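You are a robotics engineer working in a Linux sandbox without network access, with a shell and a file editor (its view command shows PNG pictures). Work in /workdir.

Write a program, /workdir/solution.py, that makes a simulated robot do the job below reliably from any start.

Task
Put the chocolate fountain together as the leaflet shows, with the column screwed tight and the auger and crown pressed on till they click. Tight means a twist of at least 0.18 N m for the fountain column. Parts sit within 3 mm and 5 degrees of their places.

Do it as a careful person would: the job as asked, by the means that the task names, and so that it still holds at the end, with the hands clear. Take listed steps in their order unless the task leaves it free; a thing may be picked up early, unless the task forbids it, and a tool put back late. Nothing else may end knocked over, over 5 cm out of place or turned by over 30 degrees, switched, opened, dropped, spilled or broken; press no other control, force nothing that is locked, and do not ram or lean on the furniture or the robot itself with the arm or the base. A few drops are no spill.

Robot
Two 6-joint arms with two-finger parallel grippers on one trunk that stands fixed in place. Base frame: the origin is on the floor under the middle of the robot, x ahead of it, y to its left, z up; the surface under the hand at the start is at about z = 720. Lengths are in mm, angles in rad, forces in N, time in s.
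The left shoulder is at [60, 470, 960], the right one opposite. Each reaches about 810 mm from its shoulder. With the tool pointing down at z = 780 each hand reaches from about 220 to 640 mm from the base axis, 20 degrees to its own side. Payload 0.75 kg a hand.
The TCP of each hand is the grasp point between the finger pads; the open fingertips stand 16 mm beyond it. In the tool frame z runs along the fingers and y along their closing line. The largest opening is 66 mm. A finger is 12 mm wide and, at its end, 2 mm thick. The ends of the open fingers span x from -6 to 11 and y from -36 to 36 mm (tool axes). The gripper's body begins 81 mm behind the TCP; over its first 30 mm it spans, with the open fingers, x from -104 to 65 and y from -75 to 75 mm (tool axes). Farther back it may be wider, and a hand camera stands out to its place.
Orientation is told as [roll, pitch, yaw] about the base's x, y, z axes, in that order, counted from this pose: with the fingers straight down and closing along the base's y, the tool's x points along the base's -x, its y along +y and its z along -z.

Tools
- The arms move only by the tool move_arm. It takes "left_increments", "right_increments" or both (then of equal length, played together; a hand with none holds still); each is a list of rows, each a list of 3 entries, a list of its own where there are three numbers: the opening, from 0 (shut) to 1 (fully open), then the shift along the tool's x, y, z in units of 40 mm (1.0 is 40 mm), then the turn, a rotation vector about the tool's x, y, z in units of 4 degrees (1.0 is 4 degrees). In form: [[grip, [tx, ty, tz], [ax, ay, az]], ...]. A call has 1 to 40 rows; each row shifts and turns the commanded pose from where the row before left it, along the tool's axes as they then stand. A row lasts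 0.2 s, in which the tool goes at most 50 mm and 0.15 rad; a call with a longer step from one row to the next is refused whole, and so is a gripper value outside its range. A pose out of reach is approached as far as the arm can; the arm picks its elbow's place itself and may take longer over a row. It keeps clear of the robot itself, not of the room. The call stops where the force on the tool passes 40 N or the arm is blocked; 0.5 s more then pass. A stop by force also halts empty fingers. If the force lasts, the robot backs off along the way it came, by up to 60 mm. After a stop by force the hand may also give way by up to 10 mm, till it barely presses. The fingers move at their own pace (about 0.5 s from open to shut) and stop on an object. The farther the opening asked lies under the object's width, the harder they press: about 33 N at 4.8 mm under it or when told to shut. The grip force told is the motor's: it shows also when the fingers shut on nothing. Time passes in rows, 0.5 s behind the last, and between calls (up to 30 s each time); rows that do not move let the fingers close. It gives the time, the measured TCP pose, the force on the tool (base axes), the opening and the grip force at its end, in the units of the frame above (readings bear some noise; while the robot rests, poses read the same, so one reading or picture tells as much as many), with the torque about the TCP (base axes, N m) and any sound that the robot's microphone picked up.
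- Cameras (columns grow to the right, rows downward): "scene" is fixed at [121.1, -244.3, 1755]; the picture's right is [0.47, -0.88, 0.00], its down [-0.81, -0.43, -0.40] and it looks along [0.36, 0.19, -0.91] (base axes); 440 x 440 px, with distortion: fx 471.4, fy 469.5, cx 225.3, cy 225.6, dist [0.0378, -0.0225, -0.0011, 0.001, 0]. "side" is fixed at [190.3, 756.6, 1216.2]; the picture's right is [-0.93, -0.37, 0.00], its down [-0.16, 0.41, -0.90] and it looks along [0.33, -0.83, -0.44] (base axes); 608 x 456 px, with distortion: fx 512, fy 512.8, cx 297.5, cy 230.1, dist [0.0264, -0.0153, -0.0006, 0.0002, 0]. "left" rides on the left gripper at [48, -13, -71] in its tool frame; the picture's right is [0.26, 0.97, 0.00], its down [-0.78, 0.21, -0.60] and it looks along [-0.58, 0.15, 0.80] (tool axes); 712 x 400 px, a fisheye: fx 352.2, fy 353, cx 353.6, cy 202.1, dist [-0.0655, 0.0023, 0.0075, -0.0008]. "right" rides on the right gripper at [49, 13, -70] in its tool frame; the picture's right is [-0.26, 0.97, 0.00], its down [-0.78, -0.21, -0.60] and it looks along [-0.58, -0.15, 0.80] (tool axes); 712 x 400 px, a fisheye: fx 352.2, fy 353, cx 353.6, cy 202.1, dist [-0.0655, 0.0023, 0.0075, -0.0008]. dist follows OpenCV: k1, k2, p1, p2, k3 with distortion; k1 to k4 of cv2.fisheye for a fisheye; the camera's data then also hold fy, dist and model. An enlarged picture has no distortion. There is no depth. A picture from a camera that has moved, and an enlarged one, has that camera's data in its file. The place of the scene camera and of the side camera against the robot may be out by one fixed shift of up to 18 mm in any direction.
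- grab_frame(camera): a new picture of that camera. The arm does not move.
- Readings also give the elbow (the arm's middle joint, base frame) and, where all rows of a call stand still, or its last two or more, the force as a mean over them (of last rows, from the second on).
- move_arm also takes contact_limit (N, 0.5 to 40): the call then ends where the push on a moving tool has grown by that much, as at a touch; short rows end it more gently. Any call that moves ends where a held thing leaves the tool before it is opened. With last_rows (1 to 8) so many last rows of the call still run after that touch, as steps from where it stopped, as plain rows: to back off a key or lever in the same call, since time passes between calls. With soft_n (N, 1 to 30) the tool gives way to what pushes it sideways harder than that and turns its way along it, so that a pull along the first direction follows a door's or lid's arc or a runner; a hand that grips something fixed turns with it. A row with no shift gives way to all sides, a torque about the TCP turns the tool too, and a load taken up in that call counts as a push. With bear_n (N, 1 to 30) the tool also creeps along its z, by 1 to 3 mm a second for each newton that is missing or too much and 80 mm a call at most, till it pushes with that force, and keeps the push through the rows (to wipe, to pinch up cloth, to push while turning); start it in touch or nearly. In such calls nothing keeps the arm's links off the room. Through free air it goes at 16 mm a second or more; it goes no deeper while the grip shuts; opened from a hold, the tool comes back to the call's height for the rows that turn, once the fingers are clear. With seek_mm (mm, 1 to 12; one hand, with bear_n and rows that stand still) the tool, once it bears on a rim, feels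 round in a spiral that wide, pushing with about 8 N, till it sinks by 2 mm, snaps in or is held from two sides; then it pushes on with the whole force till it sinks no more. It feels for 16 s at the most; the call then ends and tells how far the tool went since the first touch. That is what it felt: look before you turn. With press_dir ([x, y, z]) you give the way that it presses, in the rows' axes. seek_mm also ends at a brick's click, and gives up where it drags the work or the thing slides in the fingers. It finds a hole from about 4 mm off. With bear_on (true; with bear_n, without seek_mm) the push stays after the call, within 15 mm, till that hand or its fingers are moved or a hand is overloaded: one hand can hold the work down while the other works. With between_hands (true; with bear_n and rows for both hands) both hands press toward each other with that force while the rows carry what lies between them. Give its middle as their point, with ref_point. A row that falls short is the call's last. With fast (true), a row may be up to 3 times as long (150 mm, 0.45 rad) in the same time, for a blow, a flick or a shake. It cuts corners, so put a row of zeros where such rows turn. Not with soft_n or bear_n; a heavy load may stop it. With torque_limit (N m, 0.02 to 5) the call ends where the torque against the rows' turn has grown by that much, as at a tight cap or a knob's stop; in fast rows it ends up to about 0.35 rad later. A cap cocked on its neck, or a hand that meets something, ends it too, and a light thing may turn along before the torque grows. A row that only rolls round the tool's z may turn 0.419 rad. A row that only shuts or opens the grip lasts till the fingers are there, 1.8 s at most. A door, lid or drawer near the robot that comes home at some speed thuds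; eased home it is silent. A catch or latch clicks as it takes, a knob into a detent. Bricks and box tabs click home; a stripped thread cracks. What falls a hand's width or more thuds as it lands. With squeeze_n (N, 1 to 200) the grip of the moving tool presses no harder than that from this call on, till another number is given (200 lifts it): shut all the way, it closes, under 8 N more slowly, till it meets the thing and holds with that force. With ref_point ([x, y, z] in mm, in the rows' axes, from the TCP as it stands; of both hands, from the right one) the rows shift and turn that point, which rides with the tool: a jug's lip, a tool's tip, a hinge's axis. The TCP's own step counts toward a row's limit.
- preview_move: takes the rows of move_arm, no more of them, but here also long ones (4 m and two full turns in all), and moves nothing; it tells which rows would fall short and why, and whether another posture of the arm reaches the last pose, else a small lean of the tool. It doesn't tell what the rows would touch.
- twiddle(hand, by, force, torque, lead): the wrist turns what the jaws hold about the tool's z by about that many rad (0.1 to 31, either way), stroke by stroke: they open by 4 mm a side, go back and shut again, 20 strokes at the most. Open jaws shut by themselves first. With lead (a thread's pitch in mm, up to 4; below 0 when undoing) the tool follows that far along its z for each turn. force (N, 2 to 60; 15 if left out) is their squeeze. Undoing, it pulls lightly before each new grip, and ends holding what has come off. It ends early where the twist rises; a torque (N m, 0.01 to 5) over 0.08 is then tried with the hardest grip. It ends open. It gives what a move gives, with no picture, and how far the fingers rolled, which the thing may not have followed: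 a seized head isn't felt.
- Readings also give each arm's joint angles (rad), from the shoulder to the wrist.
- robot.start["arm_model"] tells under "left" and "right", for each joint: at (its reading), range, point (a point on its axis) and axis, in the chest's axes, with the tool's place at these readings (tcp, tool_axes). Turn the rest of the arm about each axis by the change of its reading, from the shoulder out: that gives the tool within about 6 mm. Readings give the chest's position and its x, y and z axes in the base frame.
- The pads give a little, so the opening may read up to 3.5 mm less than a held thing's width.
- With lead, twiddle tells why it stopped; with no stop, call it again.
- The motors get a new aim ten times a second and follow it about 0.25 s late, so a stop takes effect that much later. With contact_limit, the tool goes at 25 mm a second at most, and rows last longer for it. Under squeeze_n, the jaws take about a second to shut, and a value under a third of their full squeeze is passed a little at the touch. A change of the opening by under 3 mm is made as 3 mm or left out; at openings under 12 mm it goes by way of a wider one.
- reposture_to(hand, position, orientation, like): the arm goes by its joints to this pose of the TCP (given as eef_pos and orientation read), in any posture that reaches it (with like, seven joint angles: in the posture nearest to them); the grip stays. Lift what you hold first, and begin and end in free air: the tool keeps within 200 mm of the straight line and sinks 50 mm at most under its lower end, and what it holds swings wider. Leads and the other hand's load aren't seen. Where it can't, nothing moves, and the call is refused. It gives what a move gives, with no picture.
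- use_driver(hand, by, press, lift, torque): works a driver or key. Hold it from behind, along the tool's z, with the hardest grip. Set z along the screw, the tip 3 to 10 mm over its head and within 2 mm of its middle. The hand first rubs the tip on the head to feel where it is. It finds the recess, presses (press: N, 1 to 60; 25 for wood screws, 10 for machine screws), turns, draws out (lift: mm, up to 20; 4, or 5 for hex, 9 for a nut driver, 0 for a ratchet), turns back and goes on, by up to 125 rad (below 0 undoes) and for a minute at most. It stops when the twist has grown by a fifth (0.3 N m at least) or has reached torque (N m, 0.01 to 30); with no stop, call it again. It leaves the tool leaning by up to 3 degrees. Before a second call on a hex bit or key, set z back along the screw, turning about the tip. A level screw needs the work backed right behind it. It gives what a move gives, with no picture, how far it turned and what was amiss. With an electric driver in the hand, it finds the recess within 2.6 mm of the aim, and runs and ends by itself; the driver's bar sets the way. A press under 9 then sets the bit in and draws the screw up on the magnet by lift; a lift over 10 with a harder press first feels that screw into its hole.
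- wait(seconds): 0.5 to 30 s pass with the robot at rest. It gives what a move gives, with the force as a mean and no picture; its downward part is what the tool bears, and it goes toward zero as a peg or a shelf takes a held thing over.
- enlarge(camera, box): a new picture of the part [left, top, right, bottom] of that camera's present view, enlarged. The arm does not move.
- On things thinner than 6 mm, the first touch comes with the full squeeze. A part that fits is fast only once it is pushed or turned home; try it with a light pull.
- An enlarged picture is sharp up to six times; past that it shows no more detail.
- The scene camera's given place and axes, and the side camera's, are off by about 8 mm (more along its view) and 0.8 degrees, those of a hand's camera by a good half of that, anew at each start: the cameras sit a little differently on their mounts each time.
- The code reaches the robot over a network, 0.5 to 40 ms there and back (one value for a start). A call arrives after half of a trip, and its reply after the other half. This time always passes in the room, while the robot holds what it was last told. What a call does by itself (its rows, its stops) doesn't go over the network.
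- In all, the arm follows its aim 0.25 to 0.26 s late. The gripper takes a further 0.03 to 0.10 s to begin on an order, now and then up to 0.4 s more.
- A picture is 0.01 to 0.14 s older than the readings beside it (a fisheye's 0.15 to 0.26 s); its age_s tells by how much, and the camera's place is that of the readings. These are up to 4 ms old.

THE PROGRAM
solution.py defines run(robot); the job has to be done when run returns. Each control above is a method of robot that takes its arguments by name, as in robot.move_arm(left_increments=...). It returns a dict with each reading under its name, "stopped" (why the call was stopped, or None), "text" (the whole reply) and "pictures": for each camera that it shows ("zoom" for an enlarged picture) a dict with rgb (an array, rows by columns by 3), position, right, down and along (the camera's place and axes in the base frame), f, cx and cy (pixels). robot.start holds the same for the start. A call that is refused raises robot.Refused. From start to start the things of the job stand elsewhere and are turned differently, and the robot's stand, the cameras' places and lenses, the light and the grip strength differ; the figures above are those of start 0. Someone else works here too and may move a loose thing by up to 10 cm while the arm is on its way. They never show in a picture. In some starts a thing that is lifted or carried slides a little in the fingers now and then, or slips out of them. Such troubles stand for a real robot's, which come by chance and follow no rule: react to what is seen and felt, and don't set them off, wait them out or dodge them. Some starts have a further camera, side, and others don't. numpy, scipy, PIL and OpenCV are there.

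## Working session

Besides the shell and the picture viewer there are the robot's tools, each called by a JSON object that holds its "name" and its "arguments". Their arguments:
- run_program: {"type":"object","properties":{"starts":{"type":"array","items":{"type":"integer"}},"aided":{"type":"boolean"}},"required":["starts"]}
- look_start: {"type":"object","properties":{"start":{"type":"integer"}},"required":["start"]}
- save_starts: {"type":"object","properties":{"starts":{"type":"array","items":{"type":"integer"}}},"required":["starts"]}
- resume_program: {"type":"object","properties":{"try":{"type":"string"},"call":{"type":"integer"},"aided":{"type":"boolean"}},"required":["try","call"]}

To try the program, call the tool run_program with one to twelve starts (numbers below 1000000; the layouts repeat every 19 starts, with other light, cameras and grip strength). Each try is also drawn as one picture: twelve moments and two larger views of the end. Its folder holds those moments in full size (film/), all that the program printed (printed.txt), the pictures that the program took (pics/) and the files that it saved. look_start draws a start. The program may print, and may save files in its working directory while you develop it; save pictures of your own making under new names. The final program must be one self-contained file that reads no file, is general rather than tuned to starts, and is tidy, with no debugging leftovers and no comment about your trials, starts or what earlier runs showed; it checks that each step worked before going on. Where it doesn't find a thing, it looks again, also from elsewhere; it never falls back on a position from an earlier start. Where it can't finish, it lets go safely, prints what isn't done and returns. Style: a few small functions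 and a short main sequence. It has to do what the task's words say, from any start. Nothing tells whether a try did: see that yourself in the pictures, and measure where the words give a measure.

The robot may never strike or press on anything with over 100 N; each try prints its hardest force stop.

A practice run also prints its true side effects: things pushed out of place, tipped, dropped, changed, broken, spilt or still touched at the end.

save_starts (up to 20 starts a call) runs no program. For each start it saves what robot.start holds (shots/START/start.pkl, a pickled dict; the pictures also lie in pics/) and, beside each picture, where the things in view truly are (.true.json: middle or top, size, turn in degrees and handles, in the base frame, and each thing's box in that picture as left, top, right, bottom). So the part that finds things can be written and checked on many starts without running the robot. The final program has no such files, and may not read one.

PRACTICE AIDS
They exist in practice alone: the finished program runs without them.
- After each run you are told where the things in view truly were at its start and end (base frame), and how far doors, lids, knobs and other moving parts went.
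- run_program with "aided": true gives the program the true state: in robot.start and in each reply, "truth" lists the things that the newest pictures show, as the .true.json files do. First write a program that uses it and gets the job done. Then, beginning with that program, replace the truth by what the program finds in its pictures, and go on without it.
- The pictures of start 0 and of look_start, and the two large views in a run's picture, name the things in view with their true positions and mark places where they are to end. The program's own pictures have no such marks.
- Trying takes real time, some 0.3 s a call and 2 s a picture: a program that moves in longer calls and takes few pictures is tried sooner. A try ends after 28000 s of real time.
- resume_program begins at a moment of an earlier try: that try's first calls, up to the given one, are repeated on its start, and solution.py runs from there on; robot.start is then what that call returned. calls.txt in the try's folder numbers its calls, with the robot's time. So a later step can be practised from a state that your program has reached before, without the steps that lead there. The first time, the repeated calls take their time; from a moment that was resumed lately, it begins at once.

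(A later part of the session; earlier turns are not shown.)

View /workdir/tmp/ma.png

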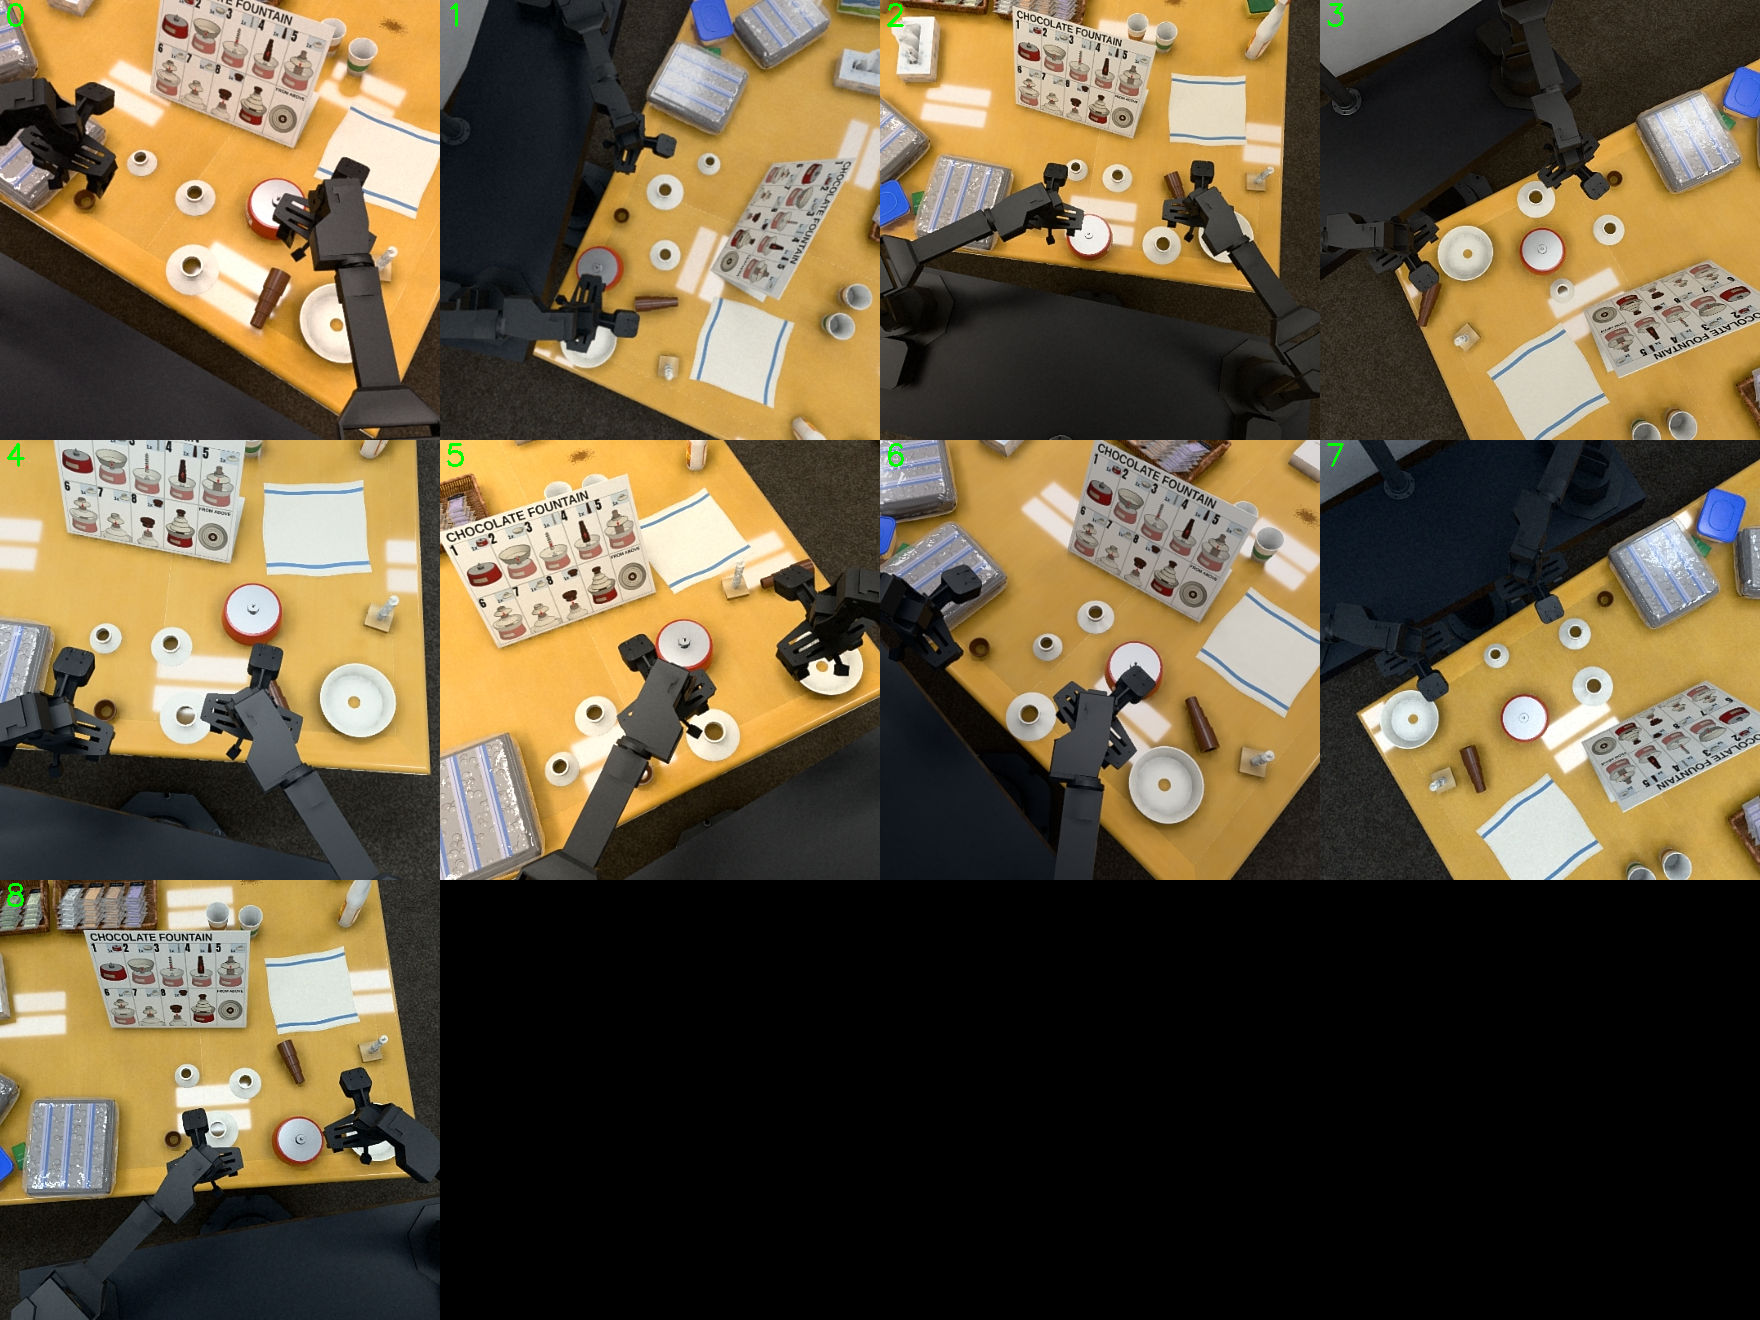

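View /workdir/tmp/mb.png

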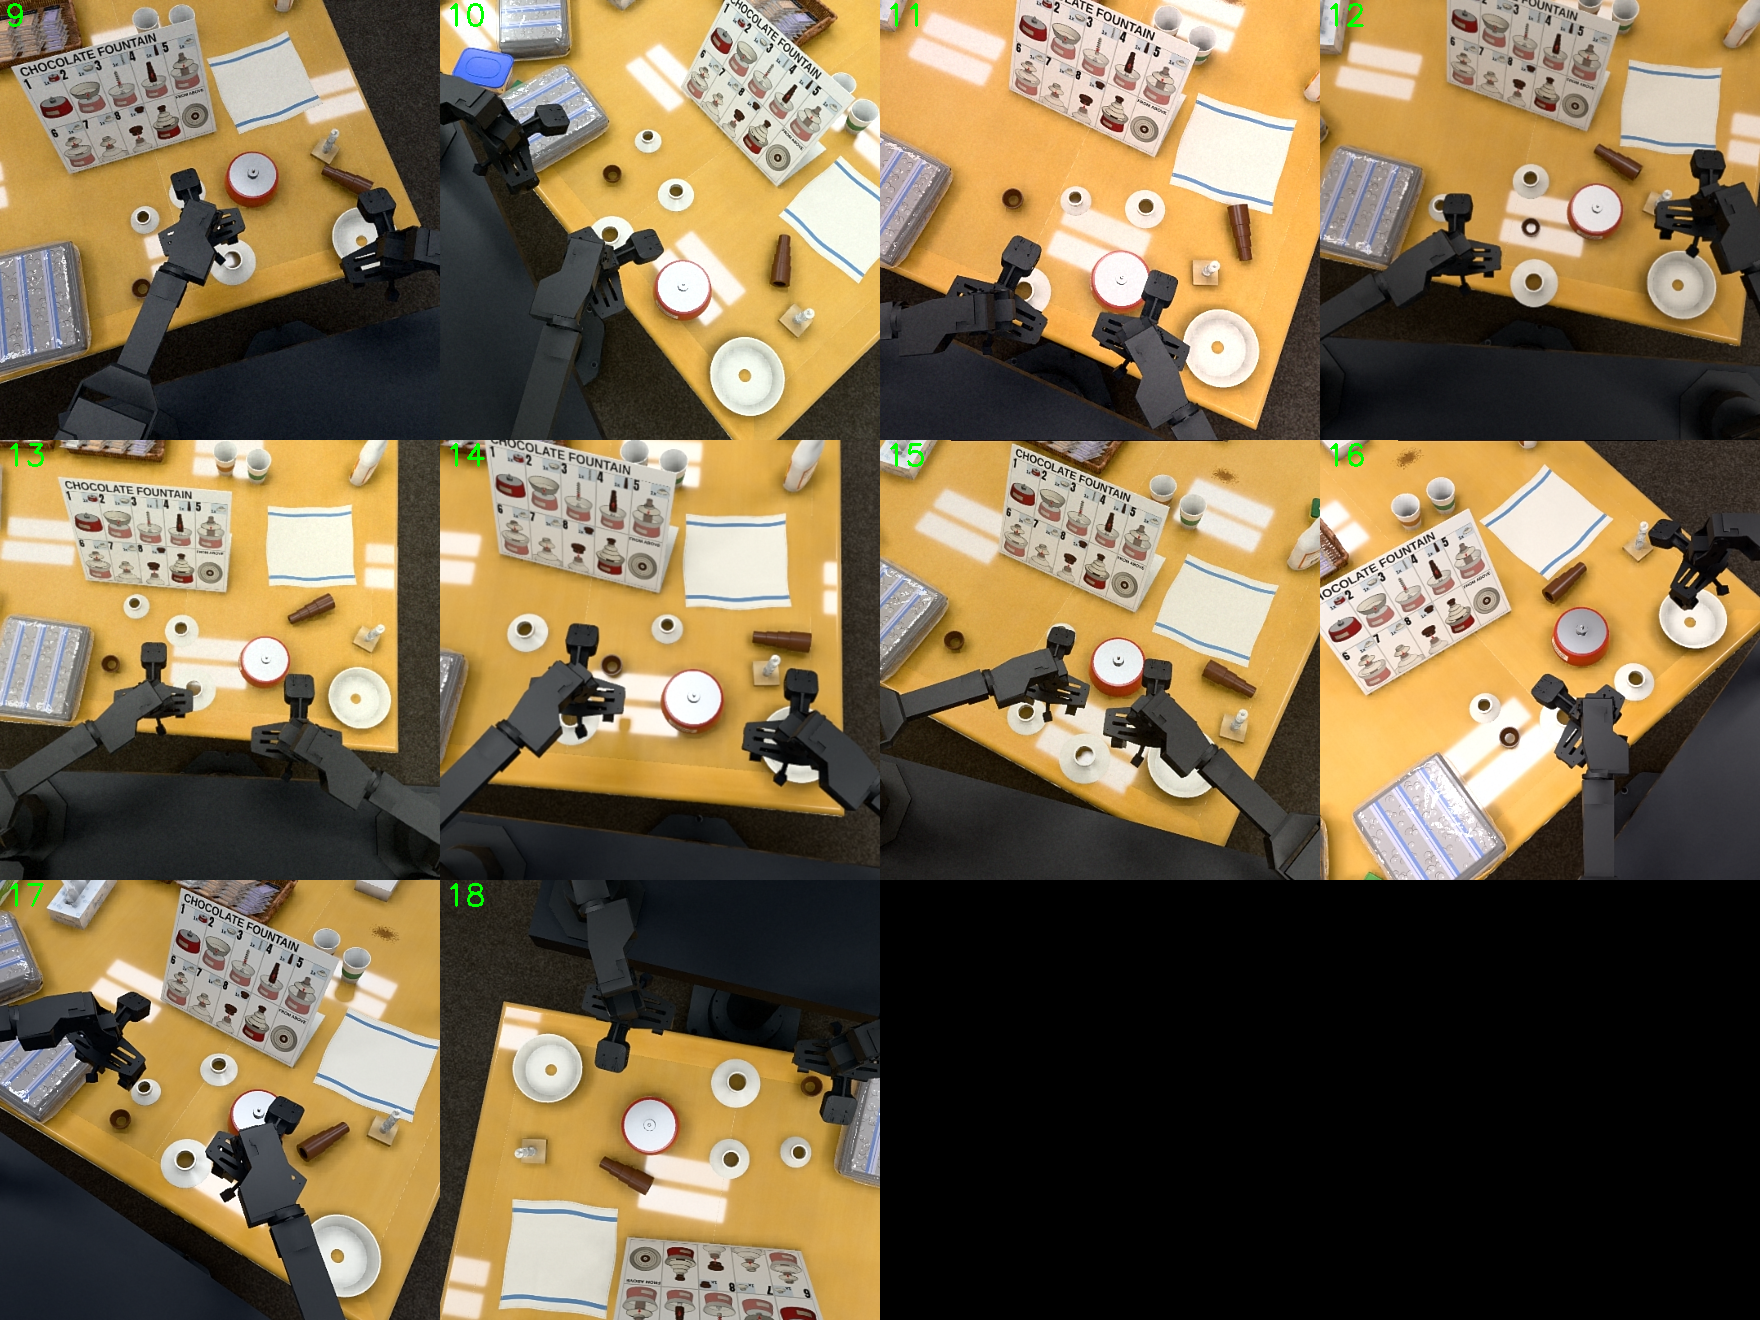

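```bash
cd /workdir; python3 -c "
import json,pickle
for i in range(19):
    T={}
    for c in ('scene','side','left','right'):
        for t in json.load(open(f'shots/{i}/pics/000_{c}.true.json'))['things']: T[t['name']]=t
    s=pickle.load(open(f'shots/{i}/start.pkl','rb'))
    print(i, s['left_eef_pos'], s['right_eef_pos'], s['chest position'])
    for n,t in T.items(): print('   ',n,t['centre'],t['size'],t['yaw'],t['tilt'],t['foot_top_z'],{k:v for k,v in t.items() if k not in ('name','centre','size','yaw','tilt','foot_top_z','box')})
" | sed 's/\.0//g; s/fountain //; s/{}//'
```

```text
0 [324.2, 140.7, 1060.8] [415.4, -242.8, 1019.3] [-0.1, 0.1, 960.2]
    base [584, -120, 765] [148, 148, 90] -145 0 [720, 810] 
    basin [406, -358, 738] [168, 168, 36] -167 0 [720, 756] 
    large tier [365, -18, 735] [122, 122, 31] 71 0 [720, 751] 
    middle tier [527, 70, 735] [98, 98, 31] 89 0 [720, 751] 
    small tier [547, 238, 735] [76, 76, 31] -99 0 [720, 751] 
    auger [569, -385, 790] [21, 21, 112] 109 0 [734, 846] 
    column [381, -203, 742] [48, 48, 132] -178 96 [711, 773] 
    crown [388, 295, 732] [51, 51, 24] -71 0 [720, 744] 
    drying peg [569, -385, 733] [60, 60, 27] 109 0 [720, 747] 
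1 [351.6, 0.7, 956.2] [365.3, -397.2, 1037.3] [0.1, 0, 959.9]
    base [301, -310, 765] [148, 148, 90] -104 0 [720, 810] 
    basin [321, -519, 738] [168, 168, 36] -176 0 [720, 756] 
    large tier [447, -18, 735] [122, 122, 31] 76 0 [720, 751] 
    middle tier [493, -223, 735] [98, 98, 31] -102 0 [720, 751] 
    small tier [571, 109, 735] [76, 76, 31] -119 0 [720, 751] 
    auger [574, -553, 790] [21, 21, 112] 96 0 [734, 846] 
    column [498, -376, 742] [48, 48, 132] 15 96 [711, 773] 
    crown [328, -129, 732] [51, 51, 24] -45 0 [720, 744] 
    drying peg [574, -553, 733] [60, 60, 27] 96 0 [720, 747] 
    wide stock bag [480, 352, 760] [250, 290, 80] 75 0 [720, 800] 
2 [331.3, 118.5, 991.5] [404, -200.8, 994.1] [-0.1, 0.1, 959.9]
    base [368, 52, 765] [148, 148, 90] 1 0 [720, 810] 
    basin [454, -361, 738] [168, 168, 36] 96 0 [720, 756] 
    large tier [391, -176, 735] [122, 122, 31] 124 0 [720, 751] 
    middle tier [584, 5, 735] [98, 98, 31] 45 0 [720, 751] 
    small tier [585, 144, 735] [76, 76, 31] 129 0 [720, 751] 
    auger [658, -440, 790] [21, 21, 112] 97 0 [734, 846] 
    column [566, -197, 742] [48, 48, 132] -149 96 [711, 773] 
    crown [389, 231, 732] [51, 51, 24] 142 0 [720, 744] 
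    wide stock bag [396, 456, 760] [250, 290, 80] 90 0 [720, 800] 
    drying peg [658, -440, 733] [60, 60, 27] 97 0 [720, 747] 
3 [414.4, 344.5, 1005] [349, -46.3, 1020.9] [-0.1, 0.1, 959.9]
    base [507, 192, 765] [148, 148, 90] -103 0 [720, 810] 
    basin [368, 3, 738] [168, 168, 36] -125 0 [720, 756] 
    large tier [359, 280, 735] [122, 122, 31] 172 0 [720, 751] 
    middle tier [580, 399, 735] [98, 98, 31] -33 0 [720, 751] 
    small tier [640, 166, 735] [76, 76, 31] 75 0 [720, 751] 
    auger [571, -144, 790] [21, 21, 112] 96 0 [734, 846] 
    column [421, -176, 742] [48, 48, 132] -110 96 [707, 776] 
    crown [463, 515, 732] [51, 51, 24] 93 0 [720, 744] 
    drying peg [571, -144, 733] [60, 60, 27] 96 0 [720, 747] 
4 [279.6, 70.3, 1062.5] [371.3, -189.8, 1010.8] [0, -0.1, 959.9]
    base [677, -141, 765] [148, 148, 90] 43 0 [720, 810] 
    basin [525, -414, 738] [168, 168, 36] -25 0 [720, 756] 
    large tier [405, -46, 735] [122, 122, 31] -153 0 [720, 751] 
    middle tier [563, 30, 735] [98, 98, 31] 90 0 [720, 751] 
    small tier [547, 189, 735] [76, 76, 31] -2 0 [720, 751] 
    auger [741, -439, 790] [21, 21, 112] 82 0 [734, 846] 
    column [500, -227, 742] [48, 48, 132] 31 96 [711, 773] 
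    crown [377, 134, 732] [51, 51, 24] 132 0 [720, 744] 
5 [345.9, 66, 1014.8] [306.8, -175, 1067.6] [0.1, 0.1, 960]
    base [558, -98, 765] [148, 148, 90] 25 0 [720, 810] 
    basin [362, -372, 738] [168, 168, 36] 76 0 [720, 756] 
    large tier [348, -54, 735] [122, 122, 31] -146 0 [720, 751] 
    middle tier [518, 159, 735] [98, 98, 31] 86 0 [720, 751] 
    small tier [445, 278, 735] [76, 76, 31] 15 0 [720, 751] 
    auger [654, -309, 790] [21, 21, 112] 75 0 [734, 846] 
    column [611, -437, 742] [48, 48, 132] 146 96 [706, 778] 
    crown [346, 130, 732] [51, 51, 24] 27 0 [720, 744] 
6 [271.6, 98.1, 1075.7] [371.3, -190.1, 1014] [-0.2, -0.1, 960.1]
    base [587, -95, 765] [148, 148, 90] -65 0 [720, 810] 
    basin [451, -341, 738] [168, 168, 36] -179 0 [720, 756] 
    large tier [325, -7, 735] [122, 122, 31] -25 0 [720, 751] 
    middle tier [622, 88, 735] [98, 98, 31] 175 0 [720, 751] 
    small tier [472, 107, 735] [76, 76, 31] 127 0 [720, 751] 
    auger [640, -444, 790] [21, 21, 112] 124 0 [734, 846] 
    column [611, -297, 742] [48, 48, 132] 63 96 [711, 773] 
    crown [341, 215, 732] [51, 51, 24] 122 0 [720, 744] 
7 [317.3, 155.7, 1036.2] [330.8, -123.1, 1043.2] [0, -0, 959.9]
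    base [552, -23, 765] [148, 148, 90] -118 0 [720, 810] 
    basin [389, -312, 738] [168, 168, 36] -107 0 [720, 756] 
    large tier [573, 201, 735] [122, 122, 31] -86 0 [720, 751] 
    middle tier [406, 237, 735] [98, 98, 31] -40 0 [720, 751] 
    small tier [345, -5, 735] [76, 76, 31] -62 0 [720, 751] 
    auger [591, -315, 790] [21, 21, 112] 81 0 [734, 846] 
    column [608, -221, 742] [48, 48, 132] -12 96 [711, 773] 
    crown [361, 370, 732] [51, 51, 24] 116 0 [720, 744] 
8 [340.1, 91.4, 994.6] [355.3, -218.8, 1048.9] [-0.1, -0.1, 960]
    base [384, -165, 765] [148, 148, 90] 0 0 [720, 810] 
    basin [373, -386, 738] [168, 168, 36] 145 0 [720, 756] 
    large tier [456, 58, 735] [122, 122, 31] -180 0 [720, 751] 
    middle tier [585, -47, 735] [98, 98, 31] -15 0 [720, 751] 
    small tier [638, 123, 735] [76, 76, 31] -53 0 [720, 751] 
    auger [616, -439, 790] [21, 21, 112] 91 0 [734, 846] 
    column [619, -196, 742] [48, 48, 132] -168 96 [711, 773] 
    crown [450, 190, 732] [51, 51, 24] 40 0 [720, 744] 
9 [415.3, 223.3, 982] [281.9, -61.4, 1039.2] [-0.1, -0, 960]
    base [611, 51, 765] [148, 148, 90] 76 0 [720, 810] 
    basin [378, -180, 738] [168, 168, 36] 165 0 [720, 756] 
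    large tier [413, 159, 735] [122, 122, 31] -171 0 [720, 751] 
    middle tier [627, 226, 735] [98, 98, 31] 84 0 [720, 751] 
    small tier [581, 353, 735] [76, 76, 31] -35 0 [720, 751] 
    auger [644, -169, 790] [21, 21, 112] 131 0 [734, 846] 
    column [546, -191, 742] [48, 48, 132] 45 96 [711, 773] 
    crown [403, 395, 732] [51, 51, 24] 80 0 [720, 744] 
10 [273.8, 91.3, 1068.3] [315.3, -158.1, 1030.8] [-0, 0.1, 960]
    base [480, -189, 765] [148, 148, 90] -67 0 [720, 810] 
    basin [509, -433, 738] [168, 168, 36] 80 0 [720, 756] 
    large tier [386, 25, 735] [122, 122, 31] 73 0 [720, 751] 
    middle tier [596, 51, 735] [98, 98, 31] 167 0 [720, 751] 
    small tier [608, 236, 735] [76, 76, 31] -140 0 [720, 751] 
    auger [685, -384, 790] [21, 21, 112] 106 0 [734, 846] 
    column [738, -242, 742] [48, 48, 132] 49 96 [711, 773] 
    crown [470, 183, 732] [51, 51, 24] -134 0 [720, 744] 
11 [276.7, 81.8, 1054.1] [322.5, -142.6, 996.6] [-0, 0.2, 959.9]
    base [444, -68, 765] [148, 148, 90] -166 0 [720, 810] 
    basin [393, -330, 738] [168, 168, 36] 83 0 [720, 756] 
    large tier [334, 130, 735] [122, 122, 31] 122 0 [720, 751] 
    middle tier [634, -53, 735] [98, 98, 31] 79 0 [720, 751] 
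    small tier [586, 111, 735] [76, 76, 31] 168 0 [720, 751] 
    auger [543, -243, 790] [21, 21, 112] 112 0 [734, 846] 
    column [664, -287, 742] [48, 48, 132] 93 96 [707, 777] 
    crown [526, 251, 732] [51, 51, 24] 140 0 [720, 744] 
    drying peg [543, -243, 733] [60, 60, 27] 112 0 [720, 747] 
12 [340.7, 90.3, 994.6] [418.4, -314.7, 1059.6] [-0.2, 0, 960.1]
    base [530, -178, 765] [148, 148, 90] -101 0 [720, 810] 
    basin [354, -396, 738] [168, 168, 36] 144 0 [720, 756] 
    large tier [337, -30, 735] [122, 122, 31] -105 0 [720, 751] 
    middle tier [608, -3, 735] [98, 98, 31] 71 0 [720, 751] 
    small tier [521, 227, 735] [76, 76, 31] 81 0 [720, 751] 
    auger [560, -340, 790] [21, 21, 112] 69 0 [734, 846] 
    column [673, -230, 742] [48, 48, 132] 57 96 [711, 773] 
    crown [478, -13, 732] [51, 51, 24] 98 0 [720, 744] 
    drying peg [560, -340, 733] [60, 60, 27] 69 0 [720, 747] 
    wide stock bag [506, 421, 760] [250, 290, 80] 78 0 [720, 800] 
13 [324.3, 137.7, 991.8] [260.7, -124, 1071.7] [-0, -0, 960.1]
    base [490, -107, 765] [148, 148, 90] 174 0 [720, 810] 
    basin [398, -366, 738] [168, 168, 36] 43 0 [720, 756] 
    large tier [406, 89, 735] [122, 122, 31] 146 0 [720, 751] 
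    middle tier [578, 135, 735] [98, 98, 31] 104 0 [720, 751] 
    small tier [648, 274, 735] [76, 76, 31] 174 0 [720, 751] 
    auger [571, -399, 790] [21, 21, 112] 61 0 [734, 846] 
    column [648, -236, 742] [48, 48, 132] 117 96 [711, 773] 
    crown [468, 328, 732] [51, 51, 24] -159 0 [720, 744] 
14 [381.6, 281.6, 994.6] [346.1, -62.8, 997.6] [-0.1, 0, 960]
    base [476, 88, 765] [148, 148, 90] -105 0 [720, 810] 
    basin [407, -153, 738] [168, 168, 36] 63 0 [720, 756] 
    large tier [405, 356, 735] [122, 122, 31] 87 0 [720, 751] 
    middle tier [600, 503, 735] [98, 98, 31] 1 0 [720, 751] 
    small tier [651, 168, 735] [76, 76, 31] 155 0 [720, 751] 
    auger [566, -76, 790] [21, 21, 112] 98 0 [734, 846] 
    column [649, -103, 742] [48, 48, 132] 88 96 [711, 773] 
    crown [539, 285, 732] [51, 51, 24] 35 0 [720, 744] 
    drying peg [566, -76, 733] [60, 60, 27] 98 0 [720, 747] 
15 [331.2, 121.5, 983.7] [275.7, -84.5, 1081] [-0, -0.1, 960]
    base [548, 33, 765] [148, 148, 90] 128 0 [720, 810] 
    basin [353, -174, 738] [168, 168, 36] 77 0 [720, 756] 
    large tier [308, 52, 735] [122, 122, 31] -19 0 [720, 751] 
    middle tier [374, 216, 735] [98, 98, 31] 34 0 [720, 751] 
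    small tier [604, 198, 735] [76, 76, 31] -26 0 [720, 751] 
    auger [471, -274, 790] [21, 21, 112] 88 0 [734, 846] 
    column [586, -241, 742] [48, 48, 132] -104 96 [711, 773] 
    crown [513, 453, 732] [51, 51, 24] -75 0 [720, 744] 
16 [332.5, 118.2, 1047.6] [343.2, -238, 1069.2] [-0.1, 0.1, 960]
    base [526, -153, 765] [148, 148, 90] 161 0 [720, 810] 
    basin [335, -364, 738] [168, 168, 36] 87 0 [720, 756] 
    large tier [430, 36, 735] [122, 122, 31] 178 0 [720, 751] 
    middle tier [354, -145, 735] [98, 98, 31] -52 0 [720, 751] 
    small tier [600, 133, 735] [76, 76, 31] -105 0 [720, 751] 
    auger [563, -459, 790] [21, 21, 112] 80 0 [734, 846] 
    column [651, -256, 742] [48, 48, 132] -95 96 [711, 773] 
    crown [504, 155, 732] [51, 51, 24] 64 0 [720, 744] 
17 [374.4, 183.8, 1008.4] [320.5, -147.1, 1043.5] [0.1, 0, 959.9]
    base [544, -47, 765] [148, 148, 90] 175 0 [720, 810] 
    basin [369, -359, 738] [168, 168, 36] 15 0 [720, 756] 
    large tier [363, 41, 735] [122, 122, 31] 103 0 [720, 751] 
    middle tier [619, 116, 735] [98, 98, 31] -13 0 [720, 751] 
    small tier [463, 237, 735] [76, 76, 31] -157 0 [720, 751] 
    auger [690, -316, 790] [21, 21, 112] 95 0 [734, 846] 
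    column [587, -208, 742] [48, 48, 132] -24 96 [711, 773] 
    crown [364, 237, 732] [51, 51, 24] 179 0 [720, 744] 
    wide stock bag [385, 500, 760] [250, 290, 80] 88 0 [720, 800] 
18 [346, 65.1, 987.1] [356.8, -297.6, 1012.6] [0, 0, 959.9]
    base [533, -233, 765] [148, 148, 90] -87 0 [720, 810] 
    basin [456, -508, 738] [168, 168, 36] 31 0 [720, 756] 
    large tier [380, -53, 735] [122, 122, 31] -29 0 [720, 751] 
    middle tier [567, -25, 735] [98, 98, 31] 28 0 [720, 751] 
    small tier [512, 128, 735] [76, 76, 31] 144 0 [720, 751] 
    auger [661, -496, 790] [21, 21, 112] 102 0 [734, 846] 
    column [661, -263, 742] [48, 48, 132] -103 96 [711, 773] 
    crown [347, 126, 732] [51, 51, 24] 46 0 [720, 744] 
    wide stock bag [404, 340, 760] [250, 290, 80] 89 0 [720, 800] 
```

```bash
cd /workdir; cat > solution.py <<'EOF'
import numpy as np, cv2
def run(robot):
    r=robot.enlarge(camera="scene", box=[75,30,265,155])
    print(r['text']); print({k:(v.shape if k=='rgb' else v) for k,v in r['pictures']['zoom'].items()})
    r=robot.enlarge(camera="scene", box=[85,45,175,110])
    r=robot.enlarge(camera="scene", box=[165,45,255,110])
    r=robot.enlarge(camera="scene", box=[95,90,185,155])
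    r=robot.enlarge(camera="scene", box=[165,90,255,155])
    for t in robot.start['truth']:
        print(t)
    print(robot.start.keys())
    import json
    for t in robot.start['truth'] if isinstance(robot.start['truth'],list) else []:
        p=robot.start['pictures']['side']
        d=np.array(t['centre'])-p['position']
        u=p['f']*(d@p['right'])/(d@p['along'])+p['cx']; v=p['fy']*(d@p['down'])/(d@p['along'])+p['cy']
        try:
            r=robot.enlarge(camera="side", box=[int(u-50),int(v-38),int(u+50),int(v+38)])
            print(t['name'],r['text'][-100:])
        except Exception as e: print(e)
EOF
```

```text
(no output)
```

{"name": "run_program", "arguments": {"starts": [8], "aided": true}}

```text
start 8: the program ran to its end; ended at 0 s after 13 calls; force stops 0; side effects: none; picture: runs/003_start8/film.png
truly, at the start (base frame, mm): fountain base middle [384.0, -165.0, 765.0], turned 0.0 degrees; fountain basin middle [373.0, -386.0, 738.0], turned 145.0 degrees; large fountain tier middle [456.0, 58.0, 735.0], turned -180.0 degrees; middle fountain tier middle [585.0, -47.0, 735.0], turned -15.0 degrees; small fountain tier middle [638.0, 123.0, 735.0], turned -53.0 degrees; fountain auger middle [616.0, -439.0, 790.0], turned 91.0 degrees; fountain column middle [619.0, -196.0, 742.0], turned -168.0 degrees; fountain crown middle [450.0, 190.0, 732.0], turned 40.0 degrees
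truly, at the end (base frame, mm): fountain base middle [384.0, -165.0, 765.0], turned 0.0 degrees; fountain basin middle [373.0, -386.0, 738.0], turned 145.0 degrees; large fountain tier middle [456.0, 58.0, 735.0], turned -180.0 degrees; middle fountain tier middle [585.0, -47.0, 735.0], turned -15.0 degrees; small fountain tier middle [638.0, 123.0, 735.0], turned -53.0 degrees; fountain auger middle [616.0, -439.0, 790.0], turned 91.0 degrees; fountain column middle [619.0, -196.0, 742.0], turned -168.0 degrees; fountain crown middle [450.0, 190.0, 732.0], turned 40.0 degrees
2.33 times; it has an f, cx and cy of its own
{'position': array([ 314. ,   41.8, 1858. ]), 'right': array([-0.1614, -0.9869,  0.    ]), 'down': array([-0.9666,  0.1581, -0.2019]), 'along': array([ 0.1992, -0.0326, -0.9794]), 'f': 896.4, 'cx': 347.8, 'cy': 522.9, 'age_s': 0.044, 'rgb': (440, 440, 3)}
{'name': 'fountain base', 'centre': [384.0, -165.0, 765.0], 'size': [148.0, 148.0, 90.0], 'yaw': 0.0, 'tilt': 0, 'foot_top_z': [720.0, 810.0]}
{'name': 'fountain basin', 'centre': [373.0, -386.0, 738.0], 'size': [168.0, 168.0, 36.0], 'yaw': 145.0, 'tilt': 0, 'foot_top_z': [720.0, 756.0]}
{'name': 'large fountain tier', 'centre': [456.0, 58.0, 735.0], 'size': [122.0, 122.0, 31.0], 'yaw': -180.0, 'tilt': 0, 'foot_top_z': [720.0, 751.0]}
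{'name': 'middle fountain tier', 'centre': [585.0, -47.0, 735.0], 'size': [98.0, 98.0, 31.0], 'yaw': -15.0, 'tilt': 0, 'foot_top_z': [720.0, 751.0]}
{'name': 'small fountain tier', 'centre': [638.0, 123.0, 735.0], 'size': [76.0, 76.0, 31.0], 'yaw': -53.0, 'tilt': 0, 'foot_top_z': [720.0, 751.0]}
{'name': 'fountain auger', 'centre': [616.0, -439.0, 790.0], 'size': [21.0, 21.0, 112.0], 'yaw': 91.0, 'tilt': 0, 'foot_top_z': [734.0, 846.0]}
{'name': 'fountain column', 'centre': [619.0, -196.0, 742.0], 'size': [48.0, 48.0, 132.0], 'yaw': -168.0, 'tilt': 96, 'foot_top_z': [711.0, 773.0]}
{'name': 'fountain crown', 'centre': [450.0, 190.0, 732.0], 'size': [51.0, 51.0, 24.0], 'yaw': 40.0, 'tilt': 0, 'foot_top_z': [720.0, 744.0]}
dict_keys(['stopped', 'text', 't', 'left_eef_pos', 'left_orientation', 'left_ft_force', 'left_moment', 'left_opening', 'left_grip_force', 'left_joint angles', 'left_elbow', 'right_eef_pos', 'right_orientation', 'right_ft_force', 'right_moment', 'right_opening', 'right_grip_force', 'right_joint angles', 'right_elbow', 'chest position', 'chest axes', 'truth', 'pictures', 'arm_model'])
fountain base 5.99 times; it has an f, cx and cy of its own
fountain basin 5.99 times; it has an f, cx and cy of its own
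large fountain tier 6.00 times; it has an f, cx and cy of its own
middle fountain tier 5.99 times; it has an f, cx and cy of its own
small fountain tier 6.00 times; it has an f, cx and cy of its own
fountain auger 5.99 times; it has an f, cx and cy of its own
fountain column 5.99 times; it has an f, cx and cy of its own
fountain crown 6.00 times; it has an f, cx and cy of its own
```

```bash
cd /workdir; ls runs/003_start8 runs/003_start8/pics; cat runs/003_start8/calls.txt; python3 -c "
import cv2,glob,numpy as np
f=sorted(glob.glob('runs/003_start8/pics/*zoom*.png'))
ims=[cv2.imread(x) for x in f]
print([i.shape for i in ims])
cv2.imwrite('tmp/a.png',cv2.resize(np.vstack([np.hstack(ims[1:3]),np.hstack(ims[3:5])]),None,fx=1.6,fy=1.6,interpolation=cv2.INTER_CUBIC))
s=ims[5:]
cv2.imwrite('tmp/b.png',np.vstack([np.hstack(s[0:3]),np.hstack(s[3:6]),np.hstack(s[6:8]+[s[0]*0])]))
"
```

```text
runs/003_start8:
calls.txt
film
film.png
pics
printed.txt
solution.py

runs/003_start8/pics:
000_left.json
000_left.png
000_right.json
000_right.png
000_scene.json
000_scene.png
000_side.json
000_side.png
001_zoom.json
001_zoom.png
002_zoom.json
002_zoom.png
003_zoom.json
003_zoom.png
004_zoom.json
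004_zoom.png
005_zoom.json
005_zoom.png
006_zoom.json
006_zoom.png
007_zoom.json
007_zoom.png
008_zoom.json
008_zoom.png
009_zoom.json
009_zoom.png
010_zoom.json
010_zoom.png
011_zoom.json
011_zoom.png
012_zoom.json
012_zoom.png
013_zoom.json
013_zoom.png
1 0.1 s enlarge
2 0.1 s enlarge
3 0.1 s enlarge
4 0.2 s enlarge
5 0.2 s enlarge
6 0.2 s enlarge
7 0.2 s enlarge
8 0.3 s enlarge
9 0.3 s enlarge
10 0.3 s enlarge
11 0.4 s enlarge
12 0.4 s enlarge
13 0.5 s enlarge
[(440, 440, 3), (440, 440, 3), (440, 440, 3), (440, 440, 3), (440, 440, 3), (454, 608, 3), (454, 608, 3), (454, 608, 3), (454, 608, 3), (454, 608, 3), (454, 608, 3), (454, 608, 3), (454, 608, 3)]
```

View /workdir/tmp/a.png

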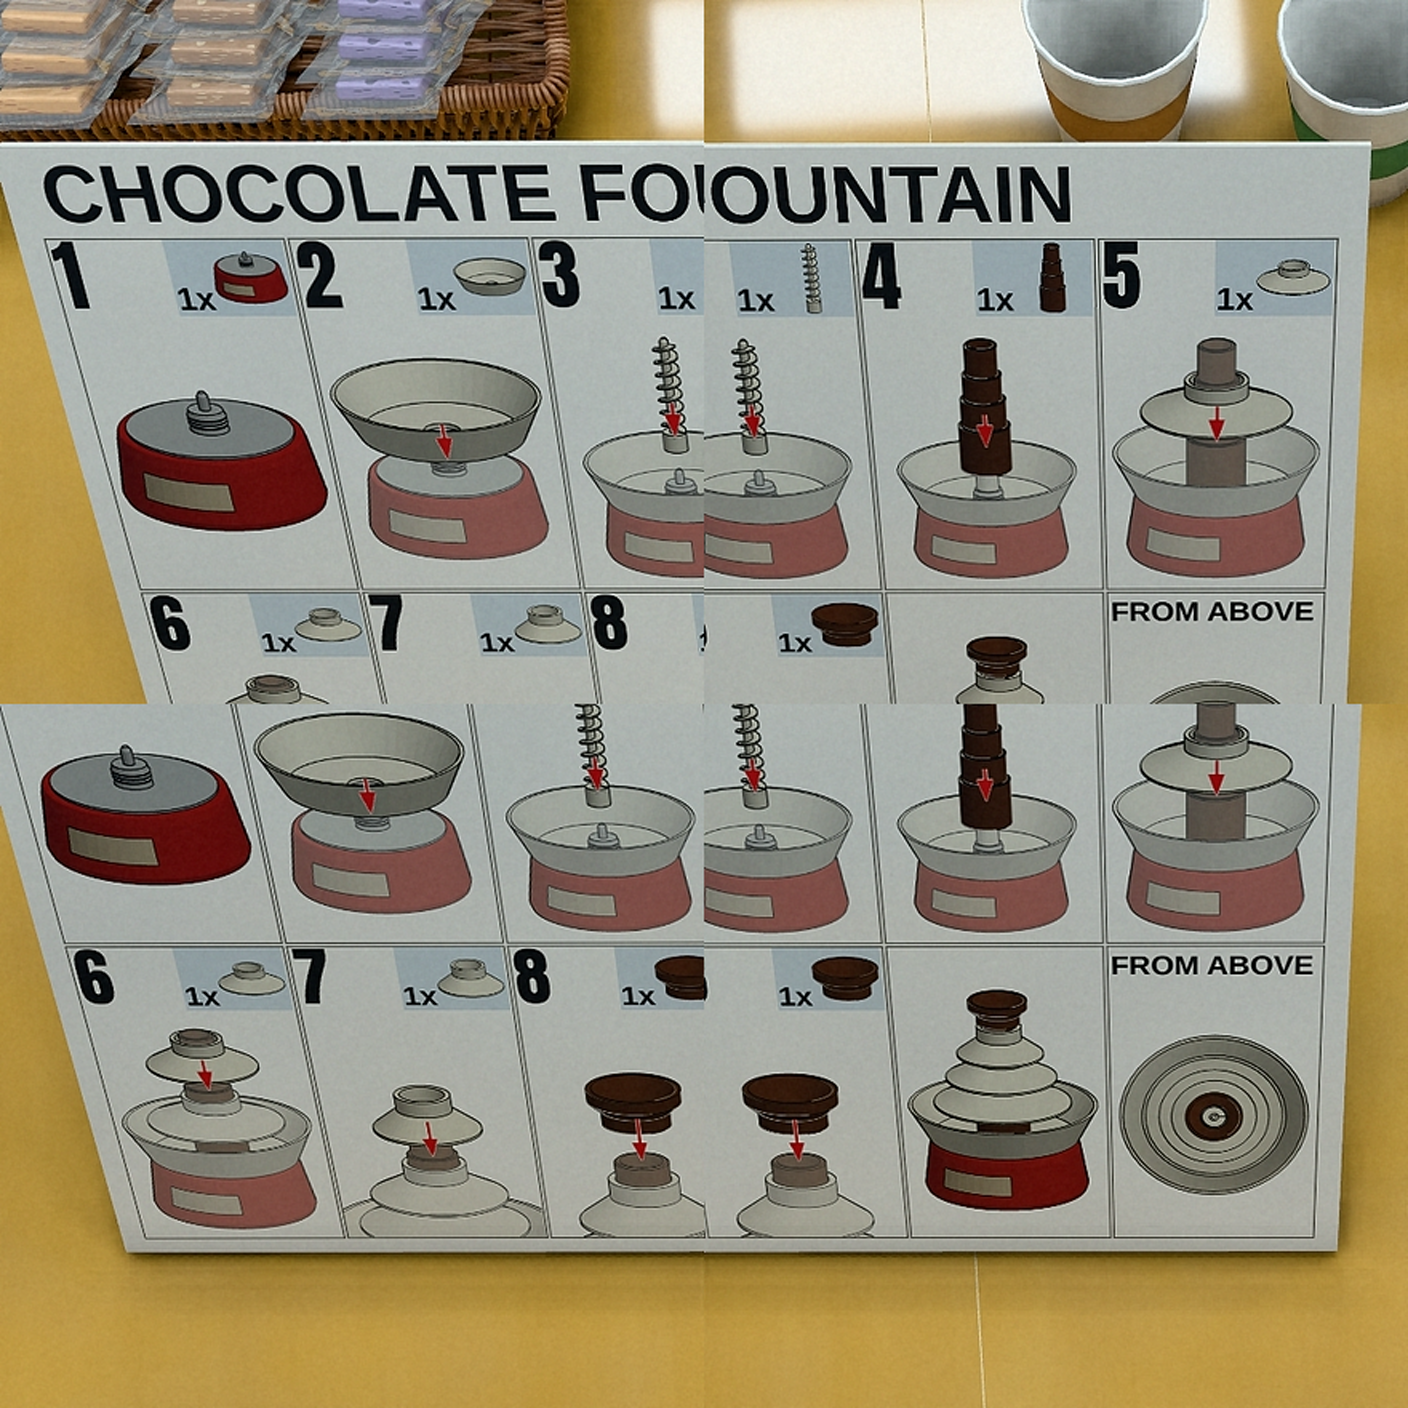

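View /workdir/tmp/b.png

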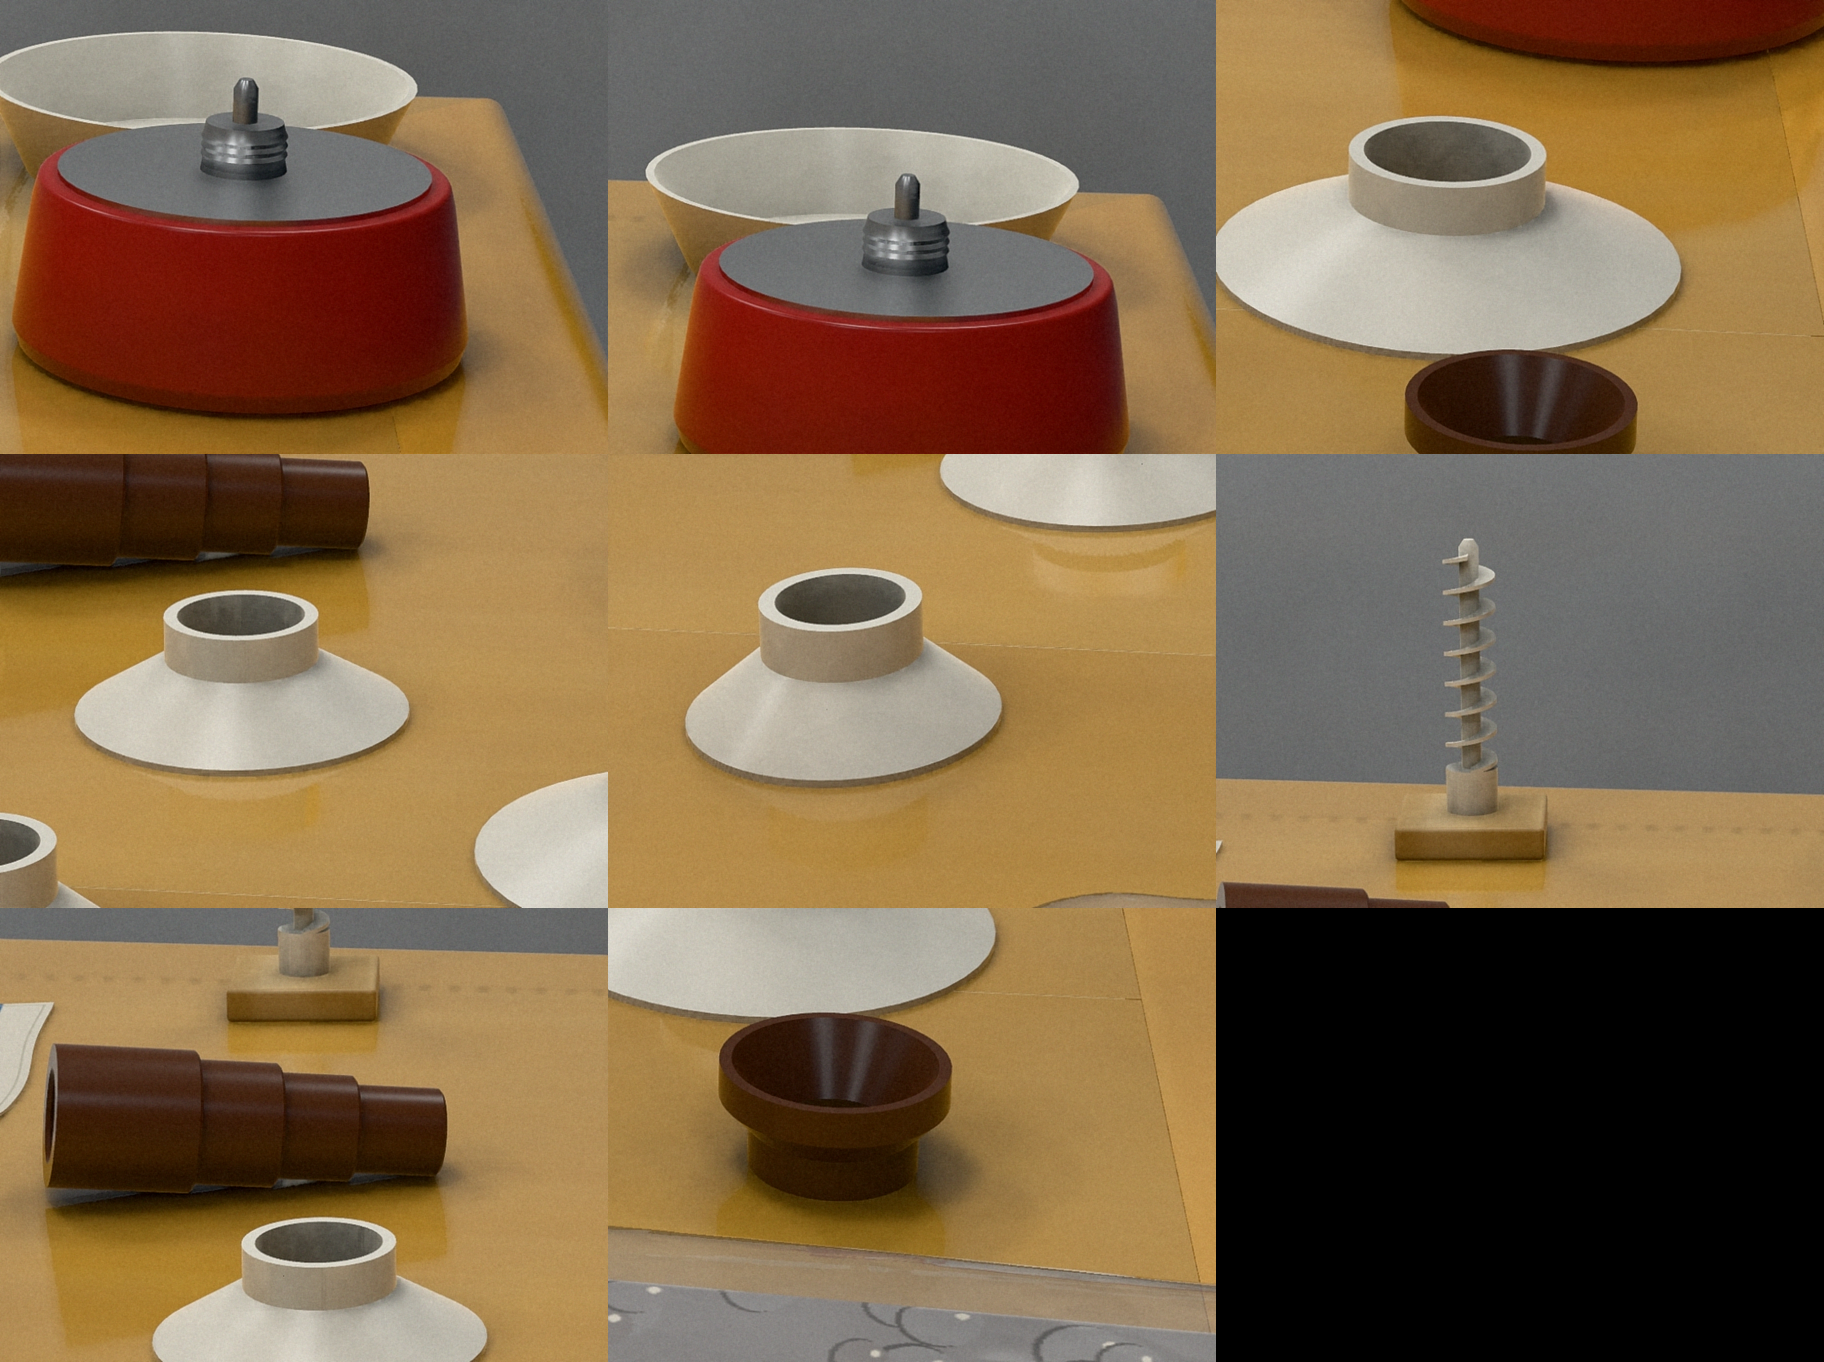

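```bash
cd /workdir
cat > solution.py <<'EOF'
import numpy as np, cv2, time
def show(r,h,tag):
    print(tag, round(r['t'],2), r[h+'_eef_pos'], r[h+'_orientation'], r[h+'_ft_force'], r[h+'_opening'], r['stopped'], list(r['pictures']), round(time.time()-T0,1))
def run(robot):
    global T0
    T0=time.time()
    h='right'
    show(robot.start,h,'start')
    z=[1,[0,0,0],[0,0,0]]
    r=robot.move_arm(right_increments=[z]); show(r,h,'zero'); print(r['text']); print(r.keys())
    r=robot.move_arm(right_increments=[z]); show(r,h,'zero')
    r=robot.move_arm(right_increments=[[1,[-1,0,0],[0,0,0]]]*2); show(r,h,'x+80')
    r=robot.move_arm(right_increments=[z]); show(r,h,'zero')
    r=robot.move_arm(right_increments=[z]); show(r,h,'zero')
    r=robot.move_arm(right_increments=[[1,[0,0,1],[0,0,0]]]*3); show(r,h,'z-120')
    r=robot.wait(seconds=2); show(r,h,'wait')
    for i in range(8):
        r=robot.move_arm(right_increments=[[1,[0,0,-1/40],[0,0,0]]]); show(r,h,'z+1')
    for i in range(8):
        r=robot.move_arm(right_increments=[[1,[0,1/40,0],[0,0,0]]]); show(r,h,'y+1')
    for i in range(8):
        r=robot.move_arm(right_increments=[[1,[0,-1/40,0],[0,0,0]]]); show(r,h,'y-1')
    for i in range(6):
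        r=robot.move_arm(right_increments=[[1,[1/40,0,0],[0,0,0]]]); show(r,h,'x-1')
    for i in range(6):
        r=robot.move_arm(right_increments=[[1,[0,0,0],[0,0.25,0]]]); show(r,h,'ry')
    r=robot.preview_move(right_increments=[[1,[-10,0,0],[0,0,0]]]); print(r)
    r=robot.preview_move(right_increments=[[1,[-1,0,0],[0,0,0]]]); print(r['text'])
    r=robot.reposture_to(hand='right',position=[300,-500,1050],orientation=[0,0,0]); show(r,h,'rep'); print(r['text'])
    r=robot.move_arm(right_increments=[z]); show(r,h,'zero')
    r=robot.grab_frame(camera='scene'); show(r,h,'grab')
    r['pictures']['scene']['rgb'].sum();show(r,h,'grab')
    r=robot.enlarge(camera='right',box=[200,50,500,350]); show(r,h,'enl'); print(r['text'],{k:(v.shape if k=='rgb' else v) for k,v in r['pictures']['zoom'].items()})
    r=robot.enlarge(camera='right',box=[0,0,712,400]); show(r,h,'enl'); print(r['text'],{k:(v.shape if k=='rgb' else v) for k,v in r['pictures']['zoom'].items()})
    r=robot.enlarge(camera='right',box=[500,0,700,112]); show(r,h,'enl'); print(r['text'],{k:(v.shape if k=='rgb' else v) for k,v in r['pictures']['zoom'].items()})
EOF
```

```text
(no output)
```

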